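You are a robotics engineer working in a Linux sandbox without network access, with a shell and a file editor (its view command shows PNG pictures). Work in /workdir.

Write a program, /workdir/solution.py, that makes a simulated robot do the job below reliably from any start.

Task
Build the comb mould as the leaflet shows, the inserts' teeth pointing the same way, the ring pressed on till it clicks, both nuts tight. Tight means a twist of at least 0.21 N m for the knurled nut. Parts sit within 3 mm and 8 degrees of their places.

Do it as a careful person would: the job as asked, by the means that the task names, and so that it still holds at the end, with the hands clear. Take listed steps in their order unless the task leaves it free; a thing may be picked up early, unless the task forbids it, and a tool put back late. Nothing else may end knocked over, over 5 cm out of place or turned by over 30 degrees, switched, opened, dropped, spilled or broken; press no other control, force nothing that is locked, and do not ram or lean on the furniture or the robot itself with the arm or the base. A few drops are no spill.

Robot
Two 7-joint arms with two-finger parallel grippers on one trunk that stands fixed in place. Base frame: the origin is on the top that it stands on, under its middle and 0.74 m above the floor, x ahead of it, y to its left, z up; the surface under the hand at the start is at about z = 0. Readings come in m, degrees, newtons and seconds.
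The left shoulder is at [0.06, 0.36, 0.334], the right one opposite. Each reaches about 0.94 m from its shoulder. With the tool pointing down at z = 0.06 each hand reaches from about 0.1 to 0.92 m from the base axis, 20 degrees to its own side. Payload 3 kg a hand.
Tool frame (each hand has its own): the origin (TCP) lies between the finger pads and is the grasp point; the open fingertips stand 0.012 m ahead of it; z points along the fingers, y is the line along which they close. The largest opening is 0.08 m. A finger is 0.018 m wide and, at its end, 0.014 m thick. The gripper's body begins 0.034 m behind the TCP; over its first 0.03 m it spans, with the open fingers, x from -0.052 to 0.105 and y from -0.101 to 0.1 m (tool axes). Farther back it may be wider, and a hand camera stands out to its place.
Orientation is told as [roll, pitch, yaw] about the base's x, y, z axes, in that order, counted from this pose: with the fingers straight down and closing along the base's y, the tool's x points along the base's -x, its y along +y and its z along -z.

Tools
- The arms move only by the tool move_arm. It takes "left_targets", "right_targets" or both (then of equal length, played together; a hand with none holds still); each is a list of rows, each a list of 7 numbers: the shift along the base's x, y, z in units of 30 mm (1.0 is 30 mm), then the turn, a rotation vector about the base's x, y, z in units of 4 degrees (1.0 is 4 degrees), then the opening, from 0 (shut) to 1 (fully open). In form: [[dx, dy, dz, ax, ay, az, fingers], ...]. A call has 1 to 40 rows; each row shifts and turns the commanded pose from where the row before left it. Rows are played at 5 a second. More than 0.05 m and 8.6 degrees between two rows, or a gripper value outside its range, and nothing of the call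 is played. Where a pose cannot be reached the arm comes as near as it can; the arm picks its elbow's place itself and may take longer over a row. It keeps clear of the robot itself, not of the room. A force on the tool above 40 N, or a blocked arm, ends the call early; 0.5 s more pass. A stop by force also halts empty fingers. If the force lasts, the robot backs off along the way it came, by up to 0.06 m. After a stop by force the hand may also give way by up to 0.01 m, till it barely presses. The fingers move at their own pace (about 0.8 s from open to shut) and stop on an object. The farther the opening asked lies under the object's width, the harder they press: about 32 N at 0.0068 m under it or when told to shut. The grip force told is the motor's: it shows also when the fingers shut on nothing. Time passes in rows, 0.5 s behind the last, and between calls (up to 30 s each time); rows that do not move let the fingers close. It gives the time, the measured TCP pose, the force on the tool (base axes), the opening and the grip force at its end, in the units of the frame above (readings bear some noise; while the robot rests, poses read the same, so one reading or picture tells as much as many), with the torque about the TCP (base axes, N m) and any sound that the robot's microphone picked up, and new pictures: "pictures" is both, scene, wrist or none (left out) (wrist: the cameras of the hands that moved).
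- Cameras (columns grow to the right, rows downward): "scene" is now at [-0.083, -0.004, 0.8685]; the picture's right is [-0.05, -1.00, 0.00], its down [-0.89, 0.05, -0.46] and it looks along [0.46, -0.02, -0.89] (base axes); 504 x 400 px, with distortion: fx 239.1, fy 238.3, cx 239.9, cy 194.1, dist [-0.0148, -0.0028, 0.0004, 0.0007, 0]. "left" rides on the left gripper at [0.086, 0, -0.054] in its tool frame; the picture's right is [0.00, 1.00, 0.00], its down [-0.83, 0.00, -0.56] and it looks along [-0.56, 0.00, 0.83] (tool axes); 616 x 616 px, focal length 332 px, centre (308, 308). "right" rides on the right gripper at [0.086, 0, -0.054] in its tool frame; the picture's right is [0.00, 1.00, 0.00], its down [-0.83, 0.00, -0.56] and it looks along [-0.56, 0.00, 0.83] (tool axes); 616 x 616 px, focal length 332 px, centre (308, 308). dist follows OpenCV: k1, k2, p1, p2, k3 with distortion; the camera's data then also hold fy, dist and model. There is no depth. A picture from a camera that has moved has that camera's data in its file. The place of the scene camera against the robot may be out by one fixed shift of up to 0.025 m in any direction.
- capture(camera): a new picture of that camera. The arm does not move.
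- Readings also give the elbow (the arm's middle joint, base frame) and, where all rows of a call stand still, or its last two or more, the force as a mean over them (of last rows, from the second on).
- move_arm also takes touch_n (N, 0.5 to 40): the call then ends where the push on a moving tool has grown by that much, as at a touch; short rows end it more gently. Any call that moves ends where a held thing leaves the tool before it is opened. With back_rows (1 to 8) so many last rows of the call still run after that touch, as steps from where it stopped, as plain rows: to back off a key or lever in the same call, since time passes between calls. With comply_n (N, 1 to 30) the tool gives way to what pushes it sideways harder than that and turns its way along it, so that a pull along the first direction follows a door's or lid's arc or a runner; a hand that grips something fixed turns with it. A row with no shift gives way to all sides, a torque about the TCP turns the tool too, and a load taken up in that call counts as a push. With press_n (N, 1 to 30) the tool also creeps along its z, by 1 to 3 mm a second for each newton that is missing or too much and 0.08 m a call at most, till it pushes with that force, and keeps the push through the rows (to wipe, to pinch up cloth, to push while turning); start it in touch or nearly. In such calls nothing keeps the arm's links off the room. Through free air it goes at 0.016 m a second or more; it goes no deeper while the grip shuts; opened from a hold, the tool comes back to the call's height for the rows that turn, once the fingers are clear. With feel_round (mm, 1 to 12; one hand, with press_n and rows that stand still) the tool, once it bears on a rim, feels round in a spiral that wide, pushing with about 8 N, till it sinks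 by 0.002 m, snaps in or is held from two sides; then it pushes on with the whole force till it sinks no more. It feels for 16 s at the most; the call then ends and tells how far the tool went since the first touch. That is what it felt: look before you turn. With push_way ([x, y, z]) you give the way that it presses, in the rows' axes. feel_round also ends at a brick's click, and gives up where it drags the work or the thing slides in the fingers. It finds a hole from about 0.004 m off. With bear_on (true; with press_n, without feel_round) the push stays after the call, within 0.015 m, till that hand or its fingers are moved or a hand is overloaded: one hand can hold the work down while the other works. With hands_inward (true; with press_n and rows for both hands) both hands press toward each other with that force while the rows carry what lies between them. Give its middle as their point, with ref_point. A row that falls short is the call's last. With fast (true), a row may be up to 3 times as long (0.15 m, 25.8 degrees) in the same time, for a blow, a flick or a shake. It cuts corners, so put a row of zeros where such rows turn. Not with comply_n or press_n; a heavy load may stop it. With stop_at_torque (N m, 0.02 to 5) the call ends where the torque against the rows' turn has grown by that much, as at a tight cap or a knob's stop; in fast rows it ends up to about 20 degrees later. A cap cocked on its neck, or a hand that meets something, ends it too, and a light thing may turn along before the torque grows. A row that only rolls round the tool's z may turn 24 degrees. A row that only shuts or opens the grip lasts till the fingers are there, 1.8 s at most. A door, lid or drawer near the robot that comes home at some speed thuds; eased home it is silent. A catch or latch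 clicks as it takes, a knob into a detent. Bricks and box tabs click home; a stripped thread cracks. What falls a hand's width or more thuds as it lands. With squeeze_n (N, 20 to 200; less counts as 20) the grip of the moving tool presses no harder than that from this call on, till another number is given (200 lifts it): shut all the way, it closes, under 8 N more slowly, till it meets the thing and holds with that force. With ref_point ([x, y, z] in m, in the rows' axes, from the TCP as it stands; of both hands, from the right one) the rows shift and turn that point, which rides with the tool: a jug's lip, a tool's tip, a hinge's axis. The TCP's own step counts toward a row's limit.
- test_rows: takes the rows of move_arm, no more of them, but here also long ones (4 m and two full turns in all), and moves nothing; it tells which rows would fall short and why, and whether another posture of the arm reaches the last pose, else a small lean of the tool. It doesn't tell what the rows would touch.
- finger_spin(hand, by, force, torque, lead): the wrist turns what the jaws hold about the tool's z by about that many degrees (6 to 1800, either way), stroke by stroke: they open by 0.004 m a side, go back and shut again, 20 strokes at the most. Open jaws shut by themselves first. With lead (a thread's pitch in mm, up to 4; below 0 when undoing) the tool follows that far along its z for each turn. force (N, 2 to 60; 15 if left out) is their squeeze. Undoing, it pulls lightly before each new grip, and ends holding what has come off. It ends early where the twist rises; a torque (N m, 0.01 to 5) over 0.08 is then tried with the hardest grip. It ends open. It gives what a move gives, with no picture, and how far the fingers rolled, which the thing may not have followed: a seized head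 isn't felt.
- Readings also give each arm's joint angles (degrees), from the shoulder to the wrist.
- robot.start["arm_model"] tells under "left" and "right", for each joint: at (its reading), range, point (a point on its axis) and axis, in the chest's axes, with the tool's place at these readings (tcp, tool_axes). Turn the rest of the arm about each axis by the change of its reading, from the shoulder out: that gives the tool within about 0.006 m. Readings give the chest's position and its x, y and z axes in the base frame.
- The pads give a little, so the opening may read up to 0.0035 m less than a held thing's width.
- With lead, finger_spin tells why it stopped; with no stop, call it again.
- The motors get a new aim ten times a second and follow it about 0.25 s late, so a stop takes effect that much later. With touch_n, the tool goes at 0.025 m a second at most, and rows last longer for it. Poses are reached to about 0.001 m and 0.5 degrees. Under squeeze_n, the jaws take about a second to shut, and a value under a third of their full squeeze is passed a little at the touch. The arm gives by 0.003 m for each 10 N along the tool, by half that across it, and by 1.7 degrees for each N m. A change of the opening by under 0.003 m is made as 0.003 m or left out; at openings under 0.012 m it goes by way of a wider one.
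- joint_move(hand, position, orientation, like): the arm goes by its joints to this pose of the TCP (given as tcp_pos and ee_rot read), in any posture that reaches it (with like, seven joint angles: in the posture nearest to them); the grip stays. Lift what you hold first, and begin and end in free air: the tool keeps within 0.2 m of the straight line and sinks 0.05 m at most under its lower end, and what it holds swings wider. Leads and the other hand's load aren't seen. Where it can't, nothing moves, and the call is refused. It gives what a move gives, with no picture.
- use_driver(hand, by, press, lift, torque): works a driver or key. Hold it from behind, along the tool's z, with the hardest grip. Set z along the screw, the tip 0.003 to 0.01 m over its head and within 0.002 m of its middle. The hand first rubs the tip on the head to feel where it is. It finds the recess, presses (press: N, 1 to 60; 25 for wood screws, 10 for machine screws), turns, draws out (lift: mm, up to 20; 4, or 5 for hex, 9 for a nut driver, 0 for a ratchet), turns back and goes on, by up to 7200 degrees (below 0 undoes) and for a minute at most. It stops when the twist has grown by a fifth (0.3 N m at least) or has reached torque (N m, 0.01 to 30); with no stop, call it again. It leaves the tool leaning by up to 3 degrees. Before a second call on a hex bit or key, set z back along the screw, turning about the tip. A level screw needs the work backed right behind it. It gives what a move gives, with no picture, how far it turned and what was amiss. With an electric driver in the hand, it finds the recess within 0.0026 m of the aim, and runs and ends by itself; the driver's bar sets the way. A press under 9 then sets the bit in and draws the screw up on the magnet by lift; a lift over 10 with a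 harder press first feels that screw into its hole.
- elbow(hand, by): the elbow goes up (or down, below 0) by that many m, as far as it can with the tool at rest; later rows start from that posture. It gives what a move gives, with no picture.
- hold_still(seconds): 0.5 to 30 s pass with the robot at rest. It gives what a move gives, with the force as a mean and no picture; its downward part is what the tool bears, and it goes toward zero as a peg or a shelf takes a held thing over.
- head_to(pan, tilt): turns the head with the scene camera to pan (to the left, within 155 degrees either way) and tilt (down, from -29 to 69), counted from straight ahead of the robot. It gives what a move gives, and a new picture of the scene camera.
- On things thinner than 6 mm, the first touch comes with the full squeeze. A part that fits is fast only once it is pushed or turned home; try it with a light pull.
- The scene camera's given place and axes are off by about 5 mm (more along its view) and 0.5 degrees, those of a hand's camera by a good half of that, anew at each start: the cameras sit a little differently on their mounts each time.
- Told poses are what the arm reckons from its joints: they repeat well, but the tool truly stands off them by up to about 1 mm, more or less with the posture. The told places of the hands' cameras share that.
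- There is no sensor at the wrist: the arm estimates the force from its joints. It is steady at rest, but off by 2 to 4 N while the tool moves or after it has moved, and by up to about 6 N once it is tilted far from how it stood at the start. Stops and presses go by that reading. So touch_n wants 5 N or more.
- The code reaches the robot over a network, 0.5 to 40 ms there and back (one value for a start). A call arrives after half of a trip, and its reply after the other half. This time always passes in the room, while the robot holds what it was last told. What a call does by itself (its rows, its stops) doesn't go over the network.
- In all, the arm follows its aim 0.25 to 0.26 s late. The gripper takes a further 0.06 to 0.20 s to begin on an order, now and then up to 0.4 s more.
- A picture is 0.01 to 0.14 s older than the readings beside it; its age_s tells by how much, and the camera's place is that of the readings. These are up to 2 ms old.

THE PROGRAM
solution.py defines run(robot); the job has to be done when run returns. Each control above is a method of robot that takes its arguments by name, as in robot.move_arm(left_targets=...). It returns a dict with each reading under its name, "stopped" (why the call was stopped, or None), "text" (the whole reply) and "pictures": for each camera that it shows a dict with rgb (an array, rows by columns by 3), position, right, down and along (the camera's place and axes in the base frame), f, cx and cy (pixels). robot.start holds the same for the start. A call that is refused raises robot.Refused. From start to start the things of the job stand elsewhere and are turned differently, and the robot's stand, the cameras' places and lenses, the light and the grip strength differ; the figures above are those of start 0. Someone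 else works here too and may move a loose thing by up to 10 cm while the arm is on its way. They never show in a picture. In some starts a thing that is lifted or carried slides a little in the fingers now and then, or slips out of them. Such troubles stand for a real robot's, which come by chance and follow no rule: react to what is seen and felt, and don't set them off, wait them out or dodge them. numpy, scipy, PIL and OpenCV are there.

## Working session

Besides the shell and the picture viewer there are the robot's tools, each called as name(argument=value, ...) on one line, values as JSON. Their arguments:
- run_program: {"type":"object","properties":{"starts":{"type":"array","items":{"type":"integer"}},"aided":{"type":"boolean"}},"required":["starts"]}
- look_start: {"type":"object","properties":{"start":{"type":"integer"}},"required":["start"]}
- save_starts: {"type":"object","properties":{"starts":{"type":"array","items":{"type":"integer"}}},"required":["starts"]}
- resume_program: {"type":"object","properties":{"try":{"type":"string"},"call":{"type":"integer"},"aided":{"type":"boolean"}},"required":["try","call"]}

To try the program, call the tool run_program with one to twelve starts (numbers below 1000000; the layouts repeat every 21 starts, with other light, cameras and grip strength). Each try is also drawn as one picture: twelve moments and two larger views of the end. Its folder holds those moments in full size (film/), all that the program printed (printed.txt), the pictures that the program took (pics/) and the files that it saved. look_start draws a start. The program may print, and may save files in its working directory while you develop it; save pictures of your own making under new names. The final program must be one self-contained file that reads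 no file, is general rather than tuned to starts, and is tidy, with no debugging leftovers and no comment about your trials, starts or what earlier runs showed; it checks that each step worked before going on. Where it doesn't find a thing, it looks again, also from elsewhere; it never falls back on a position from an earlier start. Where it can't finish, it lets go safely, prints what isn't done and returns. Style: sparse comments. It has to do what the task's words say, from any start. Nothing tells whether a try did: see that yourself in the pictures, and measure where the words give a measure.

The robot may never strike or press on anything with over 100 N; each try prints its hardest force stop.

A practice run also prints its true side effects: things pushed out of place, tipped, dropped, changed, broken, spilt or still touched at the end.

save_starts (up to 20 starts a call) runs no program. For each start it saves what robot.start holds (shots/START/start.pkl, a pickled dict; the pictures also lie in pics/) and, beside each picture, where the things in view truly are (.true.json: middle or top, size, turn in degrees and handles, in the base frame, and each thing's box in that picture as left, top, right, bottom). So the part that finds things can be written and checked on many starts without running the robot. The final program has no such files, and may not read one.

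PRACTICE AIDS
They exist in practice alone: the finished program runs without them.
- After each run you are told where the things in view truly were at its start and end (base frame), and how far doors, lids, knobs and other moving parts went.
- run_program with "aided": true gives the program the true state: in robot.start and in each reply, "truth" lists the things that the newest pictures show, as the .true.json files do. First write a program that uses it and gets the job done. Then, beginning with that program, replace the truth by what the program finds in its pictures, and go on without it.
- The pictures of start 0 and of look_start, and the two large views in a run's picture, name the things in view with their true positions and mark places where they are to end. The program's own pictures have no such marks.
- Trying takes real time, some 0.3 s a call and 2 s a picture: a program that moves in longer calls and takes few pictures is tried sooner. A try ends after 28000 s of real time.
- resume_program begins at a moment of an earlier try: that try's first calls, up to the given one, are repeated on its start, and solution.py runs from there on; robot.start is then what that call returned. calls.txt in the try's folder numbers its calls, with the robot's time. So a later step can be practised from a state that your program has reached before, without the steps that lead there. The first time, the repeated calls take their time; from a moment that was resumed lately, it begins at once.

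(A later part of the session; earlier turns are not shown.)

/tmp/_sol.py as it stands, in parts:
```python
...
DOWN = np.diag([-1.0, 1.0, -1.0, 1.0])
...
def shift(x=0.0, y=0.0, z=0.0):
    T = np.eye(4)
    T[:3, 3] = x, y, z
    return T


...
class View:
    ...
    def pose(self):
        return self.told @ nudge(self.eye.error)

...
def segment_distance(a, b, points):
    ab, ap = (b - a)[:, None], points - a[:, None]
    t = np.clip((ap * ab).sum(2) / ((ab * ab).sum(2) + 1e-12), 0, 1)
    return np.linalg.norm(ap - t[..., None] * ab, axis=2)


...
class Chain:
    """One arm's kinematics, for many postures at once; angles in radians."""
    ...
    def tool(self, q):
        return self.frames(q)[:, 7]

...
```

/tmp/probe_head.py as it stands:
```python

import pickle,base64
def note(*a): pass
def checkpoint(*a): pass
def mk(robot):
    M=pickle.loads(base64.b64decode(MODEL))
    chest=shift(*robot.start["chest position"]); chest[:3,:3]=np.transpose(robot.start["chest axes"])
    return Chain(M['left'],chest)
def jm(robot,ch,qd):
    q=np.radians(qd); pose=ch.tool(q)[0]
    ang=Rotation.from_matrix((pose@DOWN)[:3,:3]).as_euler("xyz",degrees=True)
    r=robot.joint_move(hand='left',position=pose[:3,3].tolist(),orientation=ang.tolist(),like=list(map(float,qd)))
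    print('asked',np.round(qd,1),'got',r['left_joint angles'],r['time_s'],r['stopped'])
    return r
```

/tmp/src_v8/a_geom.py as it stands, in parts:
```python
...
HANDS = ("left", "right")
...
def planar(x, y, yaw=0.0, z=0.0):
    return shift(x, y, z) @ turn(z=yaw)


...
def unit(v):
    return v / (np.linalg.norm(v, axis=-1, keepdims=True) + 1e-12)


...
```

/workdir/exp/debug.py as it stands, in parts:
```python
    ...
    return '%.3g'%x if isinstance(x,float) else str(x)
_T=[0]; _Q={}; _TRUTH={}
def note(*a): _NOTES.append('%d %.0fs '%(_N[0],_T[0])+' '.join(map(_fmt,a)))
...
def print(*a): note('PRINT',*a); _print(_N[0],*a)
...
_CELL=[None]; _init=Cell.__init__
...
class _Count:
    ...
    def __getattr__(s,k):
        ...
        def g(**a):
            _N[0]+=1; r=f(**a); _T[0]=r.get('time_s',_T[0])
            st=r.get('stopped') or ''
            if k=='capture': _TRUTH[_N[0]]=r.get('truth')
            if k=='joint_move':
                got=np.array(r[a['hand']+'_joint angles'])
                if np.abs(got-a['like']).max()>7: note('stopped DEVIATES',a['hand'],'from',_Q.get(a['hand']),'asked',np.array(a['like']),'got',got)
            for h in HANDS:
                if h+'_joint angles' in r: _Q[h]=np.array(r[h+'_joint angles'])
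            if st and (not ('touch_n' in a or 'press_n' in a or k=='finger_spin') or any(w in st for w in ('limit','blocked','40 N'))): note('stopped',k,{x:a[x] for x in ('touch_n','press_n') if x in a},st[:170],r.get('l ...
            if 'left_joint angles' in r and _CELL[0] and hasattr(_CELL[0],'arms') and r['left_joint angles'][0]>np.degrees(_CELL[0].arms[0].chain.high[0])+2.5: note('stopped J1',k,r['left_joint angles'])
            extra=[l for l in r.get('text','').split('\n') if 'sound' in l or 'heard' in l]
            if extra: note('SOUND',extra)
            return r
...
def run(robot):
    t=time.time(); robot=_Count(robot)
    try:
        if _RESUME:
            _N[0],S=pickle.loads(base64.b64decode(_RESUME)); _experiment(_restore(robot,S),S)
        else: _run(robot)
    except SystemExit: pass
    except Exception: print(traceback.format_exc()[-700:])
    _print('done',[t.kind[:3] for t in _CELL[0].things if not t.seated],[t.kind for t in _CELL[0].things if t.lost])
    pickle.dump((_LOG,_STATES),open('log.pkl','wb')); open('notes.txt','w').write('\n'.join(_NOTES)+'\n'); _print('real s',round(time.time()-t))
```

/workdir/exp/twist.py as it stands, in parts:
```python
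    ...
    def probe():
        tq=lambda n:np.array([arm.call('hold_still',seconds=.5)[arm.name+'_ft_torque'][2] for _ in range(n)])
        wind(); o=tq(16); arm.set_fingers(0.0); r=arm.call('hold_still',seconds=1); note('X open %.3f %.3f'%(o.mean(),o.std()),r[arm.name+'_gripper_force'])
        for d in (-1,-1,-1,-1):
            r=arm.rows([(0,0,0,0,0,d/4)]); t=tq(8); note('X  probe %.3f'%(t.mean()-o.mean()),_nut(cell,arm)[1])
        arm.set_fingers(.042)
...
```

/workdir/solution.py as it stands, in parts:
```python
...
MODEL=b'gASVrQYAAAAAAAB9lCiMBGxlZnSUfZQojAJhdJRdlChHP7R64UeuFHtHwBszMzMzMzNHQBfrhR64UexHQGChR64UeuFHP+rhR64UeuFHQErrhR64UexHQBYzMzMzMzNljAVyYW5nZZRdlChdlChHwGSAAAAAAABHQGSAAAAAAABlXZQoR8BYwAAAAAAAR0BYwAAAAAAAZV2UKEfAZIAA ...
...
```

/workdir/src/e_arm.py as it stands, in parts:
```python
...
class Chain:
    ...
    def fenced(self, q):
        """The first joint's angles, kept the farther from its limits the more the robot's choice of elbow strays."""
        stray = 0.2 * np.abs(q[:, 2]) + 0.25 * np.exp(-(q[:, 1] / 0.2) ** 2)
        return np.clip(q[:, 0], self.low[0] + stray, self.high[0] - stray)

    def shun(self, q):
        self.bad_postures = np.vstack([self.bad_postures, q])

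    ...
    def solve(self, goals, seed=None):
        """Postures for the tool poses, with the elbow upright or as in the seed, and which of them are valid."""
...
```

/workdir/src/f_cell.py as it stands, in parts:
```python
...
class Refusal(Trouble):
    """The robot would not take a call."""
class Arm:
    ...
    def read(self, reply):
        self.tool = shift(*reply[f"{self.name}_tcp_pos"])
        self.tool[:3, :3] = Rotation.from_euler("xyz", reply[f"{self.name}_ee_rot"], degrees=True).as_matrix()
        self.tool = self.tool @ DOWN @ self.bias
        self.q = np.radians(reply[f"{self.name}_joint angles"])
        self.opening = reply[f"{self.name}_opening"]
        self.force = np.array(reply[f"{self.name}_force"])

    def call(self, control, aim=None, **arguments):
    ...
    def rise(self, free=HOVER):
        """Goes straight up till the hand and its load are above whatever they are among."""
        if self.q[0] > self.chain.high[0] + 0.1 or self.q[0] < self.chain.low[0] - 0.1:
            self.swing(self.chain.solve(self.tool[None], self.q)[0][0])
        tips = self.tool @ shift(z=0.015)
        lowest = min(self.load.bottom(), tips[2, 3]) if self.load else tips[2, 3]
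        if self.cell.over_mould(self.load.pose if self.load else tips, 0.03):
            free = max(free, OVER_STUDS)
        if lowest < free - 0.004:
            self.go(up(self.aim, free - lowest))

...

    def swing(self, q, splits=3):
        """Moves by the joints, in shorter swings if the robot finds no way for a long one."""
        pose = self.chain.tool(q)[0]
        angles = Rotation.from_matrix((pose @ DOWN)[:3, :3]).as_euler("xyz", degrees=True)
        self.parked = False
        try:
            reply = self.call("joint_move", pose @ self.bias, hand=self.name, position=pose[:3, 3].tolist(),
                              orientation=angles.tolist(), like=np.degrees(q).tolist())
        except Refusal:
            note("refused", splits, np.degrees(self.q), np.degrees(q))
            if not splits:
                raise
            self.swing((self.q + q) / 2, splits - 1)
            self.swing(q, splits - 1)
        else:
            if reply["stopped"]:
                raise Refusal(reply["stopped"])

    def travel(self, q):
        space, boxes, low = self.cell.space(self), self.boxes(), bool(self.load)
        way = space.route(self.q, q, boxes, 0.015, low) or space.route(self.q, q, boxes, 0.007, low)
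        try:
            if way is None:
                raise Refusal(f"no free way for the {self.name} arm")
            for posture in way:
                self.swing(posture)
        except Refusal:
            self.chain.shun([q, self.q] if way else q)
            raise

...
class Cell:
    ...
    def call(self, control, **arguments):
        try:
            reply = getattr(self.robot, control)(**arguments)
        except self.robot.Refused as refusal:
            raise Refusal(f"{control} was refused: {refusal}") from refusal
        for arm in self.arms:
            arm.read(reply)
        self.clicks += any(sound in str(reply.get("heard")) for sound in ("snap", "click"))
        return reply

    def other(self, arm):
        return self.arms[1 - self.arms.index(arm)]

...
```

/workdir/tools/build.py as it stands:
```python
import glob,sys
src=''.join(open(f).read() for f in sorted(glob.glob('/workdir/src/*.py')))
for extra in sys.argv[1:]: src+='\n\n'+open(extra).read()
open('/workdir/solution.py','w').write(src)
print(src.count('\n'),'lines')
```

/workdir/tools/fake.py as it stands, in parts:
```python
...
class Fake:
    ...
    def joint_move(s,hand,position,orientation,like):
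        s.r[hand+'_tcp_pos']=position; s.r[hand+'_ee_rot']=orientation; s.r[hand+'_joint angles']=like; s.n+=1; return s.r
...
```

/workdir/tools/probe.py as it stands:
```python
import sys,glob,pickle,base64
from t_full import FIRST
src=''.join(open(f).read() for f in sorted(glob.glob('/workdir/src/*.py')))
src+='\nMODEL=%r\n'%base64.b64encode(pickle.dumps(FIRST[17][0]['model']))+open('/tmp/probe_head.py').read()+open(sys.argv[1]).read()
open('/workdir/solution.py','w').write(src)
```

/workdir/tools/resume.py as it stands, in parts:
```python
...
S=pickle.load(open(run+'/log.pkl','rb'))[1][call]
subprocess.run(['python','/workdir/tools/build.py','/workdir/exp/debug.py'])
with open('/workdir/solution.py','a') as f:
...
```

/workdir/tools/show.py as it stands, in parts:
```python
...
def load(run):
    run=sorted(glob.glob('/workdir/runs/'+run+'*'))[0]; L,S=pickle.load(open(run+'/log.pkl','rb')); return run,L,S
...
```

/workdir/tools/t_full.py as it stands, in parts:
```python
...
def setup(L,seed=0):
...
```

```bash
cd /workdir/tools; cat > /tmp/p1.py <<'EOF'
def run(robot):
    M=pickle.loads(base64.b64decode(MODEL))
    chest=shift(*robot.start["chest position"]); chest[:3,:3]=np.transpose(robot.start["chest axes"])
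    ch=Chain(M['right'],chest); print(np.degrees(ch.low),np.degrees(ch.high))
    S=dict(t=robot.start['time_s'],q=np.array(robot.start['right_joint angles']))
    def J(qd,tag=''):
        q=np.radians(qd); pose=ch.tool(q)[0]
        ang=Rotation.from_matrix((pose@DOWN)[:3,:3]).as_euler("xyz",degrees=True)
        try: r=robot.joint_move(hand='right',position=pose[:3,3].tolist(),orientation=ang.tolist(),like=list(map(float,qd)))
        except robot.Refused as e: print(tag,'refused',np.round(qd)); return
        got=np.array(r['right_joint angles']); d=np.abs(got-S['q']).max()
        print(tag,np.round(S['q']).astype(int),np.round(qd).astype(int),'dev %.0f d %.0f dt %.1f excess %.1f'%(np.abs(got-qd).max(),d,r['time_s']-S['t'],r['time_s']-S['t']-.7-.024*d),r['stopped'] or '')
        S.update(t=r['time_s'],q=got)
    a=np.array([0, 50, 3.4, 68.6, -31.2, 13.6, 0]); g=np.array([0,28,5.6,93.7,-1.2,60.3,0]); e=np.eye(7)[6]
    lo,hi=np.degrees(ch.low[6]),np.degrees(ch.high[6])
    for j7 in (-145,-100,-55,-10,35,80):
        if j7>lo and j7+121<hi:
            J(a+j7*e,'   to'); J(g+(j7+121)*e,'FWD'); J(a+j7*e,'BACK')
    for j7 in (145,100,55,10):
        if j7<hi and j7-121>lo:
            J(a+j7*e,'   to'); J(g+(j7-121)*e,'FWD'); J(a+j7*e,'BACK')
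EOF
python probe.py /tmp/p1.py
```

```text
(no output)
```

resume_program(try="055_start206", call=492)

```text
start 206: the program ran to its end; ended at 736 s after 21 calls; force stops 0; side effects: cm bush0 is still touched; picture: runs/061_start206/film.png
truly, at the start (base frame, m): mould base middle [0.317, -0.024, 0.049], turned -87.0 degrees; ejector plate middle [0.106, -0.204, 0.024], turned 82.0 degrees; spacer block middle [0.191, 0.031, 0.016], turned 41.0 degrees; return spring middle [0.633, -0.078, 0.011], turned 55.0 degrees; spacer block middle [0.117, -0.06, 0.016], turned -118.0 degrees; return spring middle [0.519, 0.144, 0.011], turned 180.0 degrees; cavity plate middle [0.203, 0.137, 0.008], turned 12.0 degrees; brass comb insert middle [0.214, -0.256, 0.007], turned 139.0 degrees; copper comb insert middle [0.416, 0.073, 0.007], turned -98.0 degrees; guide bush middle [0.843, 0.054, 0.007], turned 97.0 degrees; guide bush middle [0.458, -0.102, 0.007], turned -92.0 degrees; top plate middle [0.691, 0.177, 0.01], turned 64.0 degrees; sprue bush middle [0.438, 0.183, 0.012], turned 104.0 degrees; locating ring middle [0.515, 0.05, 0.006], turned 32.0 degrees; knurled nut middle [0.763, 0.029, 0.008], turned 111.0 degrees; knurled nut middle [0.64, -0.143, 0.008], turned 113.0 degrees
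truly, at the end (base frame, m): mould base middle [0.316, -0.025, 0.049], turned -87.0 degrees; ejector plate middle [0.316, -0.024, 0.04], turned 93.0 degrees; spacer block middle [0.32, -0.09, 0.032], turned 93.0 degrees; spacer block middle [0.312, 0.041, 0.032], turned -87.0 degrees; cavity plate middle [0.316, -0.024, 0.056], turned 93.0 degrees; brass comb insert middle [0.314, 0.001, 0.065], turned -86.0 degrees; copper comb insert middle [0.318, -0.049, 0.065], turned -87.0 degrees; guide bush middle [0.842, 0.053, 0.051], turned 97.0 degrees; top plate middle [0.691, 0.177, 0.01], turned 64.0 degrees; sprue bush middle [0.438, 0.183, 0.012], turned 104.0 degrees; locating ring middle [0.515, 0.05, 0.006], turned 32.0 degrees; knurled nut middle [0.763, 0.029, 0.008], turned 111.0 degrees; knurled nut middle [0.64, -0.143, 0.008], turned 113.0 degrees; bush stand middle [0.695, 0.035, 0.007], turned 0.0 degrees
[-160.  -95. -160.   33. -160.  -29. -205.] [160.  95. 160. 170. 160. 175. 115.]
   to [  0 -40   0 115   0 105   0] [   0   50    3   69  -31   14 -145] dev 3 d 143 dt 4.1 excess -0.0 
FWD [  -1   50    5   68  -34   14 -144] [  0  28   6  94  -1  60 -24] dev 2 d 119 dt 3.6 excess 0.0 
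BACK [  1  28   4  94   0  60 -24] [   0   50    3   69  -31   14 -145] dev 2 d 120 dt 3.5 excess -0.1 
   to [  -1   50    5   68  -33   14 -144] [   0   50    3   69  -31   14 -100] dev 1 d 44 dt 1.7 excess -0.1 
FWD [   0   50    3   68  -30   14 -101] [ 0 28  6 94 -1 60 21] dev 2 d 121 dt 3.6 excess -0.0 
BACK [ 2 28  4 94  0 60 20] [   0   50    3   69  -31   14 -100] dev 1 d 120 dt 3.5 excess -0.1 
   to [   0   50    4   68  -32   14 -100] [  0  50   3  69 -31  14 -55] dev 0 d 44 dt 1.7 excess -0.1 
FWD [  0  50   3  68 -31  14 -55] [ 0 28  6 94 -1 60 66] dev 2 d 121 dt 3.6 excess 0.0 
BACK [ 1 28  4 94 -1 60 66] [  0  50   3  69 -31  14 -55] dev 2 d 120 dt 3.5 excess -0.1 
   to [ -2  50   6  68 -34  14 -54] [  0  50   3  69 -31  14 -10] dev 1 d 44 dt 1.8 excess 0.1 
FWD [  1  50   2  69 -30  13 -10] [  0  28   6  94  -1  60 111] dev 1 d 121 dt 3.5 excess -0.1 
BACK [  1  28   4  94  -1  60 111] [  0  50   3  69 -31  14 -10] dev 0 d 121 dt 3.6 excess -0.0 
   to [  0  50   4  68 -31  14 -10] [  0  50   3  69 -31  14 100] dev 1 d 110 dt 3.3 excess -0.0 
FWD [  0  50   3  68 -30  14  99] [  0  28   6  94  -1  60 -21] dev 1 d 120 dt 3.5 excess -0.1 
BACK [ -1  28   6  94  -2  60 -21] [  0  50   3  69 -31  14 100] dev 2 d 120 dt 3.5 excess -0.1 
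   to [  1  50   2  69 -30  14  99] [  0  50   3  69 -31  14  55] dev 1 d 44 dt 1.8 excess 0.1 
FWD [  0  50   3  68 -32  14  56] [  0  28   6  94  -1  60 -66] dev 1 d 122 dt 3.5 excess -0.1 
BACK [ -1  28   7  94  -2  60 -66] [  0  50   3  69 -31  14  55] dev 0 d 121 dt 3.6 excess 0.0 
   to [  0  50   3  69 -31  14  55] [  0  50   3  69 -31  14  10] dev 2 d 44 dt 1.7 excess -0.1 
FWD [  0  50   4  69 -33  13  11] [   0   28    6   94   -1   60 -111] dev 0 d 122 dt 3.6 excess -0.0 
BACK [   0   28    6   94   -1   60 -111] [  0  50   3  69 -31  14  10] dev 1 d 122 dt 3.5 excess -0.1
```

```bash
cd /workdir/tools; cat > /tmp/p1.py <<'EOF'
def run(robot):
    ch=mk(robot)
    S=dict(t=robot.start['time_s'],q=np.array(robot.start['left_joint angles']))
    def J(qd,tag=''):
        q=np.radians(qd); pose=ch.tool(q)[0]
        ang=Rotation.from_matrix((pose@DOWN)[:3,:3]).as_euler("xyz",degrees=True)
        try: r=robot.joint_move(hand='left',position=pose[:3,3].tolist(),orientation=ang.tolist(),like=list(map(float,qd)))
        except robot.Refused as e: print(tag,'refused',np.round(qd),e); return
        got=np.array(r['left_joint angles']); d=np.abs(got-S['q']).max()
        print(tag,np.round(S['q']).astype(int),np.round(qd).astype(int),'dev %.0f d %.0f excess %.1f'%(np.abs(got-qd).max(),d,r['time_s']-S['t']-.7-.024*d),('BLOCK',got) if r['stopped'] else '')
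        old=S['q']; S.update(t=r['time_s'],q=got)
        if r['stopped'] and tag!='undo': J(old,'undo')
    a=np.array([17.6, 64.8, 3.4, 68.6, -31.2, 13.6, -144.9]); g=np.array([15.7,42.7,5.6,93.7,-1.2,60.3,-24.1]); E=np.eye(7)
    J(a+120*E[6]-5*E[1],'j7 only'); J(a,'back')
    J(a-25*E[1],'   up')
    for dj1,dj2 in ((-14,-25),(-7,-25),(0,-25)):
        d=dj1*E[0]+dj2*E[1]
        J(a+d,'   to'); J(g+d,'FWD'); J((a+g)/2+d,'   mid'); J(g+d,'   to'); J(a+d,'BACK'); J((a+g)/2+d,'   mid')
EOF
python probe.py /tmp/p1.py
```

```text
(no output)
```

resume_program(try="055_start206", call=492)

```text
start 206: the program ran to its end; ended at 705 s after 21 calls; force stops 0; side effects: cm bush0 is still touched; picture: runs/062_start206/film.png
truly, at the start (base frame, m): mould base middle [0.317, -0.024, 0.049], turned -87.0 degrees; ejector plate middle [0.106, -0.204, 0.024], turned 82.0 degrees; spacer block middle [0.191, 0.031, 0.016], turned 41.0 degrees; return spring middle [0.633, -0.078, 0.011], turned 55.0 degrees; spacer block middle [0.117, -0.06, 0.016], turned -118.0 degrees; return spring middle [0.519, 0.144, 0.011], turned 180.0 degrees; cavity plate middle [0.203, 0.137, 0.008], turned 12.0 degrees; brass comb insert middle [0.214, -0.256, 0.007], turned 139.0 degrees; copper comb insert middle [0.416, 0.073, 0.007], turned -98.0 degrees; guide bush middle [0.843, 0.054, 0.007], turned 97.0 degrees; guide bush middle [0.458, -0.102, 0.007], turned -92.0 degrees; top plate middle [0.691, 0.177, 0.01], turned 64.0 degrees; sprue bush middle [0.438, 0.183, 0.012], turned 104.0 degrees; locating ring middle [0.515, 0.05, 0.006], turned 32.0 degrees; knurled nut middle [0.763, 0.029, 0.008], turned 111.0 degrees; knurled nut middle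 [0.64, -0.143, 0.008], turned 113.0 degrees
truly, at the end (base frame, m): mould base middle [0.316, -0.025, 0.049], turned -87.0 degrees; ejector plate middle [0.316, -0.024, 0.04], turned 93.0 degrees; spacer block middle [0.32, -0.09, 0.032], turned 93.0 degrees; spacer block middle [0.312, 0.041, 0.032], turned -87.0 degrees; cavity plate middle [0.316, -0.024, 0.056], turned 93.0 degrees; brass comb insert middle [0.314, 0.001, 0.065], turned -86.0 degrees; copper comb insert middle [0.318, -0.049, 0.065], turned -87.0 degrees; guide bush middle [0.819, 0.086, 0.385], turned 169.0 degrees; guide bush middle [0.313, 0.042, 0.071], turned 48.0 degrees; top plate middle [0.691, 0.177, 0.01], turned 64.0 degrees; sprue bush middle [0.438, 0.183, 0.012], turned 104.0 degrees; locating ring middle [0.515, 0.05, 0.006], turned 32.0 degrees; knurled nut middle [0.763, 0.029, 0.008], turned 111.0 degrees; knurled nut middle [0.64, -0.143, 0.008], turned 113.0 degrees; bush stand middle [0.695, 0.035, 0.007], turned 0.0 degrees
j7 only [  18   65    3   69  -31   14 -145] [ 18  60   3  69 -31  14 -25] dev 1 d 119 excess 0.0 
back [ 18  60   3  69 -30  13 -26] [  18   65    3   69  -31   14 -145] dev 1 d 119 excess -0.1 
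   up [  17   65    4   68  -32   14 -145] [  18   40    3   69  -31   14 -145] dev 4 d 25 excess 0.9 
   to [  16   40    6   68  -35   14 -142] [   4   40    3   69  -31   14 -145] dev 2 d 13 excess 0.1 
FWD refused [  2.  18.   6.  94.  -1.  60. -24.] it found no way there; nothing moved
   mid [   3   40    4   68  -33   14 -144] [  3  29   4  81 -16  37 -84] dev 2 d 58 excess 0.8 
   to [  4  29   3  81 -15  37 -86] [  2  18   6  94  -1  60 -24] dev 1 d 61 excess -0.1 
BACK refused [   4.   40.    3.   69.  -31.   14. -145.] it found no way there; nothing moved
   mid [  2  18   5  93  -1  61 -24] [  3  29   4  81 -16  37 -84] dev 0 d 60 excess -0.0 
   to [  3  29   5  81 -17  37 -84] [  11   40    3   69  -31   14 -145] dev 2 d 59 excess 0.1 
FWD refused [  9.  18.   6.  94.  -1.  60. -24.] it found no way there; nothing moved
   mid [  10   40    4   68  -33   14 -144] [ 10  29   4  81 -16  37 -84] dev 2 d 58 excess 0.0 
   to [ 11  29   3  81 -15  37 -85] [  9  18   6  94  -1  60 -24] dev 2 d 61 excess -0.1 
BACK refused [  11.   40.    3.   69.  -31.   14. -145.] it found no way there; nothing moved
   mid [ 10  18   4  94   0  60 -24] [ 10  29   4  81 -16  37 -84] dev 1 d 59 excess -0.0 
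   to [  9  29   5  81 -17  37 -84] [  18   40    3   69  -31   14 -145] dev 3 d 60 excess 0.1 
FWD refused [ 16.  18.   6.  94.  -1.  60. -24.] it found no way there; nothing moved
   mid [  17   40    5   68  -34   14 -143] [ 17  29   4  81 -16  37 -84] dev 1 d 58 excess 0.0 
   to [ 18  29   3  81 -15  37 -85] [ 16  18   6  94  -1  60 -24] dev 1 d 60 excess -0.1 
BACK refused [  18.   40.    3.   69.  -31.   14. -145.] it found no way there; nothing moved
   mid [ 17  18   4  93  -1  61 -24] [ 17  29   4  81 -16  37 -84] dev 3 d 58 excess 0.1
```

```bash
cd /workdir/tools; cat > /tmp/t.py <<'EOF'
import sys; sys.path.insert(0,'/workdir/tools')
from t_full import *
c=setup(17,0); ch=c.arms[0].chain
a=np.radians([17.6, 64.8, 3.4, 68.6, -31.2, 13.6, -144.9]); g=np.radians([15.7,42.7,5.6,93.7,-1.2,60.3,-24.1]); E=np.radians(np.eye(7))
def rep(n,p,q):
    P=ch.tool(np.linspace(p,q,11)); u=P[0][2,:3]
    tilt=np.degrees(np.arccos(np.clip(P[:,2,:3]@u,-1,1)))
    v=P[-1][2,:3]; t2=np.degrees(np.arccos(np.clip(P[:,2,:3]@v,-1,1)))
    line=segment_distance(P[:1,:3,3],P[-1:,:3,3],P[:,:3,3]).max()
    print(n,'tilt vs start',tilt.round(),'vs end',t2.round(),'off line %.3f sink %.3f'%(line,min(P[0,2,3],P[-1,2,3])-P[:,2,3].min()))
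rep('orig',a,g); rep('half1',a,(a+g)/2); rep('half2',(a+g)/2,g)
d=-25*E[1]; rep('up25',a+d,g+d); rep('half1',a+d,(a+g)/2+d); rep('half2',(a+g)/2+d,g+d)
rep('j7',a,a+120*E[6]-5*E[1])
for b in ([27.8, 61.7, -8.5, 70.4, -30.7, 30.4, -111.8],): rep('blk',a,np.radians(b))
rep('blk2',a-10*E[1],np.radians([27.7, 53.2, -6.8, 64.3, -30.1, 46.8, -107.3]))
EOF
python /tmp/t.py
```

```text
orig tilt vs start [ 0.  8. 15. 21. 26. 29. 31. 31. 30. 27. 23.] vs end [23. 22. 22. 21. 20. 19. 17. 14. 10.  5.  0.] off line 0.027 sink 0.011
half1 tilt vs start [ 0.  4.  8. 12. 15. 18. 21. 23. 26. 28. 29.] vs end [29. 26. 23. 20. 17. 14. 11.  8.  5.  2.  0.] off line 0.008 sink 0.000
half2 tilt vs start [ 0.  2.  5.  7.  9. 11. 13. 14. 16. 18. 19.] vs end [19. 18. 17. 16. 14. 12. 10.  8.  5.  3.  0.] off line 0.006 sink 0.000
up25 tilt vs start [ 0. 13. 25. 36. 45. 54. 61. 66. 69. 69. 68.] vs end [68. 62. 56. 49. 43. 35. 28. 21. 14.  7.  0.] off line 0.027 sink 0.000
half1 tilt vs start [ 0.  6. 13. 19. 25. 30. 36. 41. 45. 50. 54.] vs end [54. 48. 43. 37. 31. 26. 20. 15. 10.  5.  0.] off line 0.008 sink 0.000
half2 tilt vs start [ 0.  5.  9. 13. 18. 21. 25. 28. 31. 33. 35.] vs end [35. 32. 28. 25. 21. 17. 14. 10.  7.  3.  0.] off line 0.006 sink 0.000
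j7 tilt vs start [ 0.  7. 14. 21. 28. 35. 41. 48. 54. 59. 64.] vs end [64. 60. 55. 49. 43. 37. 30. 23. 15.  8.  0.] off line 0.001 sink 0.000
blk tilt vs start [0. 1. 2. 3. 3. 4. 4. 5. 5. 5. 5.] vs end [5. 4. 3. 2. 2. 1. 1. 1. 1. 0. 0.] off line 0.006 sink 0.003
blk2 tilt vs start [ 0.  2.  4.  6.  7.  9. 10. 11. 11. 12. 12.] vs end [12. 10.  8.  6.  5.  4.  3.  2.  1.  1.  0.] off line 0.009 sink 0.002
```

```bash
cd /workdir
python - <<'EOF'
def sub(p,a,b):
    s=open(p).read(); assert s.count(a)==1,(p,a,s.count(a)); open(p,'w').write(s.replace(a,b))
sub('src/e_arm.py','''    def shun(self, q):
''','''    def shoulder_play(self, q):
        return min(q[0] - self.low[0], self.high[0] - q[0])

    def strays(self, a, b):
        """Is this swing with a load too long? Where it would tip the load, the robot takes a way of its own."""
        first, middle, last = self.tool(np.linspace(a, b, 3))[:, 2, :3]
        cramped = min(self.shoulder_play(a), self.shoulder_play(b)) < 0.4
        return np.linalg.norm(middle - unit(first + last)) > 0.06 or cramped and np.abs(b - a).max() > 0.6

    def halfway(self, a, b):
        middle = (a + b) / 2
        q, valid = self.solve(self.tool(middle), middle)
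        return q[0] if valid[0] else middle

    def shun(self, q):
''')
s=open('src/f_cell.py').read()
a=s.index('    def swing(self, q, splits=3):'); b=s.index('    def travel(self, q):')
s=s[:a]+'''    def joint_move(self, q):
        """Tells what stopped the move, if anything."""
        pose = self.chain.tool(q)[0]
        angles = Rotation.from_matrix((pose @ DOWN)[:3, :3]).as_euler("xyz", degrees=True)
        self.parked = False
        return self.call("joint_move", pose @ self.bias, hand=self.name, position=pose[:3, 3].tolist(),
                         orientation=angles.tolist(), like=np.degrees(q).tolist())["stopped"]

    def swing(self, q, splits=3):
        """Moves by the joints, in halves where the robot would stray or finds no way; goes back if it is stopped."""
        start, stopped = self.q, None
        halve = splits and self.load and self.chain.strays(start, q)
        try:
            stopped = not halve and self.joint_move(q)
        except Refusal:
            note("refused", splits, np.degrees(self.q), np.degrees(q))
            if not splits:
                raise
            halve = True
        if halve:
            self.swing(self.chain.halfway(start, q), splits - 1)
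            self.swing(q, splits - 1)
        elif stopped:
            if self.chain.shoulder_play(start) > -0.1:
                self.joint_move(start)
            raise Refusal(stopped)

'''+s[b:]
open('src/f_cell.py','w').write(s)
sub('src/f_cell.py','''        if self.q[0] > self.chain.high[0] + 0.1 or self.q[0] < self.chain.low[0] - 0.1:
''','''        if self.chain.shoulder_play(self.q) < -0.1:
''')
sub('src/f_cell.py','''        self.clicks += any(sound in str(reply.get("heard")) for sound in ("snap", "click"))
''','''        self.clicks += any(sound in str(reply.get("heard")) for sound in ("snap", "click"))
        for line in reply["text"].splitlines():
            if "leant on" in line:
                print(f"Warning: {line}.")
''')
sub('exp/debug.py','''                got=np.array(r[a['hand']+'_joint angles'])
''','''                got=np.array(r[a['hand']+'_joint angles'])
                if a['hand'] in _Q:
                    arm=_CELL[0].arms[HANDS.index(a['hand'])]; P=arm.chain.tool(np.radians([_Q[a['hand']],got]))
                    _JM.append(dict(call=_N[0],hand=a['hand'],a=_Q[a['hand']],like=a['like'],got=got,dt=_T[0]-t0,cpu=cpu,load=arm.load and arm.load.kind,way=np.linalg.norm((P[1]-P[0])[:3,3]),high=arm.chain.high[0]))
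''')
sub('exp/debug.py','''            _N[0]+=1; r=f(**a); _T[0]=r.get('time_s',_T[0])
''','''            t0=_T[0]; cpu=time.process_time()-_CPU[0]
            _N[0]+=1; r=f(**a); _T[0]=r.get('time_s',_T[0])
            if 'time_s' in r: _CPU[0]=time.process_time()
''')
sub('exp/debug.py','_T=[0]; _Q={}; _TRUTH={}','_T=[0]; _Q={}; _TRUTH={}; _JM=[]; _CPU=[0]')
sub('exp/debug.py',"    pickle.dump((_LOG,_STATES),open('log.pkl','wb'));","    pickle.dump(_JM,open('jm.pkl','wb')); pickle.dump((_LOG,_STATES),open('log.pkl','wb'));")
EOF
grep -n "^def unit" -A4 src/a_geom.py; grep -n "HANDS *=" src/*.py
cd tools; cat > /tmp/t.py <<'EOF'
import sys; sys.path.insert(0,'/workdir/tools')
from t_full import *
c=setup(17,0); A=c.arms[0]; ch=A.chain
a=np.radians([17.6, 64.8, 3.4, 68.6, -31.2, 13.6, -144.9]); g=np.radians([15.7,42.7,5.6,93.7,-1.2,60.3,-24.1])
def jm(q): print(np.degrees(q).round(1), ch.tool(q)[0][:3,3]); A.q=q
A.joint_move=jm; A.q=a; A.load=True; A.swing(g)
print(); ch.high[0]=2.7; A.q=a; A.swing(g)
print(); ch.high[0]=.32; A.q=np.radians([14,25,0,125,0,30,0]); A.swing(np.radians([12,-25,0,160,0,45,0]))
g=np.random.default_rng(0); ch.high[0]=2.7; w=0;n=0
for _ in range(300):
    P=np.array([planar(g.uniform(.2,.8),g.uniform(-.2,.4),g.uniform(0,360),g.uniform(.05,.2))@DOWN for _ in range(2)]); q,v=ch.solve(P)
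    if v.all(): n+=1; w+=ch.strays(*q); m=ch.halfway(*q); assert np.abs(m-q.mean(0)).max()<.03,(m,q)
print(w,n)
EOF
python /tmp/t.py
```

```text
83:def unit(v):
84-    return v / (np.linalg.norm(v, axis=-1, keepdims=True) + 1e-12)
85-
86-
87-def grid(*axes):
src/a_geom.py:14:HANDS = ("left", "right")
[  18.    59.2    2.8   75.   -22.1   25.1 -115.6] [0.81 0.08 0.06]
[ 17.8  53.7   3.1  81.2 -14.4  36.7 -85.4] [0.77 0.11 0.05]
[ 17.2  48.2   3.8  87.5  -7.2  48.5 -55.1] [0.71 0.12 0.05]
[ 15.7  42.7   5.6  93.7  -1.2  60.3 -24.1] [0.64 0.13 0.07]

[  19.6   59.1    0.8   75.2  -19.    24.6 -117.2] [0.81 0.08 0.06]
[ 17.8  53.7   3.1  81.2 -14.4  36.7 -85.4] [0.77 0.11 0.05]
[ 17.2  48.2   3.8  87.5  -7.2  48.5 -55.1] [0.71 0.12 0.05]
[ 15.7  42.7   5.6  93.7  -1.2  60.3 -24.1] [0.64 0.13 0.07]

[  1.8   0.   11.2 142.5  -0.   37.5   0. ] [0.52 0.25 0.19]
[ 12. -25.   0. 160.   0.  45.   0.] [0.41 0.29 0.24]
0 162
```

```bash
cd /workdir; python - <<'EOF'
def sub(p,a,b):
    s=open(p).read(); assert s.count(a)==1,(p,a,s.count(a)); open(p,'w').write(s.replace(a,b))
sub('src/e_arm.py','''        middle = (a + b) / 2
        q, valid = self.solve(self.tool(middle), middle)
        return q[0] if valid[0] else middle
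''','''        middle = (a + b)[None] / 2
        q, valid = self.solve(self.tool(middle), middle)
        return q[0] if valid[0] and self.fenced(middle)[0] != middle[0, 0] else middle[0]
''')
EOF
python /tmp/t.py; python tools/build.py exp/debug.py; python -c "import solution"
```

```text
[  17.1   59.3    4.    74.9  -23.7   25.3 -114.7] [0.81 0.08 0.06]
[ 16.7  53.8   4.5  81.1 -16.2  37.  -84.5] [0.77 0.11 0.05]
[ 16.2  48.2   5.   87.4  -8.7  48.6 -54.3] [0.71 0.13 0.05]
[ 15.7  42.7   5.6  93.7  -1.2  60.3 -24.1] [0.64 0.13 0.07]

[  17.1   59.3    4.    74.9  -23.7   25.3 -114.7] [0.81 0.08 0.06]
[ 16.7  53.8   4.5  81.1 -16.2  37.  -84.5] [0.77 0.11 0.05]
[ 16.2  48.2   5.   87.4  -8.7  48.6 -54.3] [0.71 0.13 0.05]
[ 15.7  42.7   5.6  93.7  -1.2  60.3 -24.1] [0.64 0.13 0.07]

[  1.8   0.   11.2 142.5  -0.   37.5   0. ] [0.52 0.25 0.19]
[ 12. -25.   0. 160.   0.  45.   0.] [0.41 0.29 0.24]
0 162
2262 lines
```

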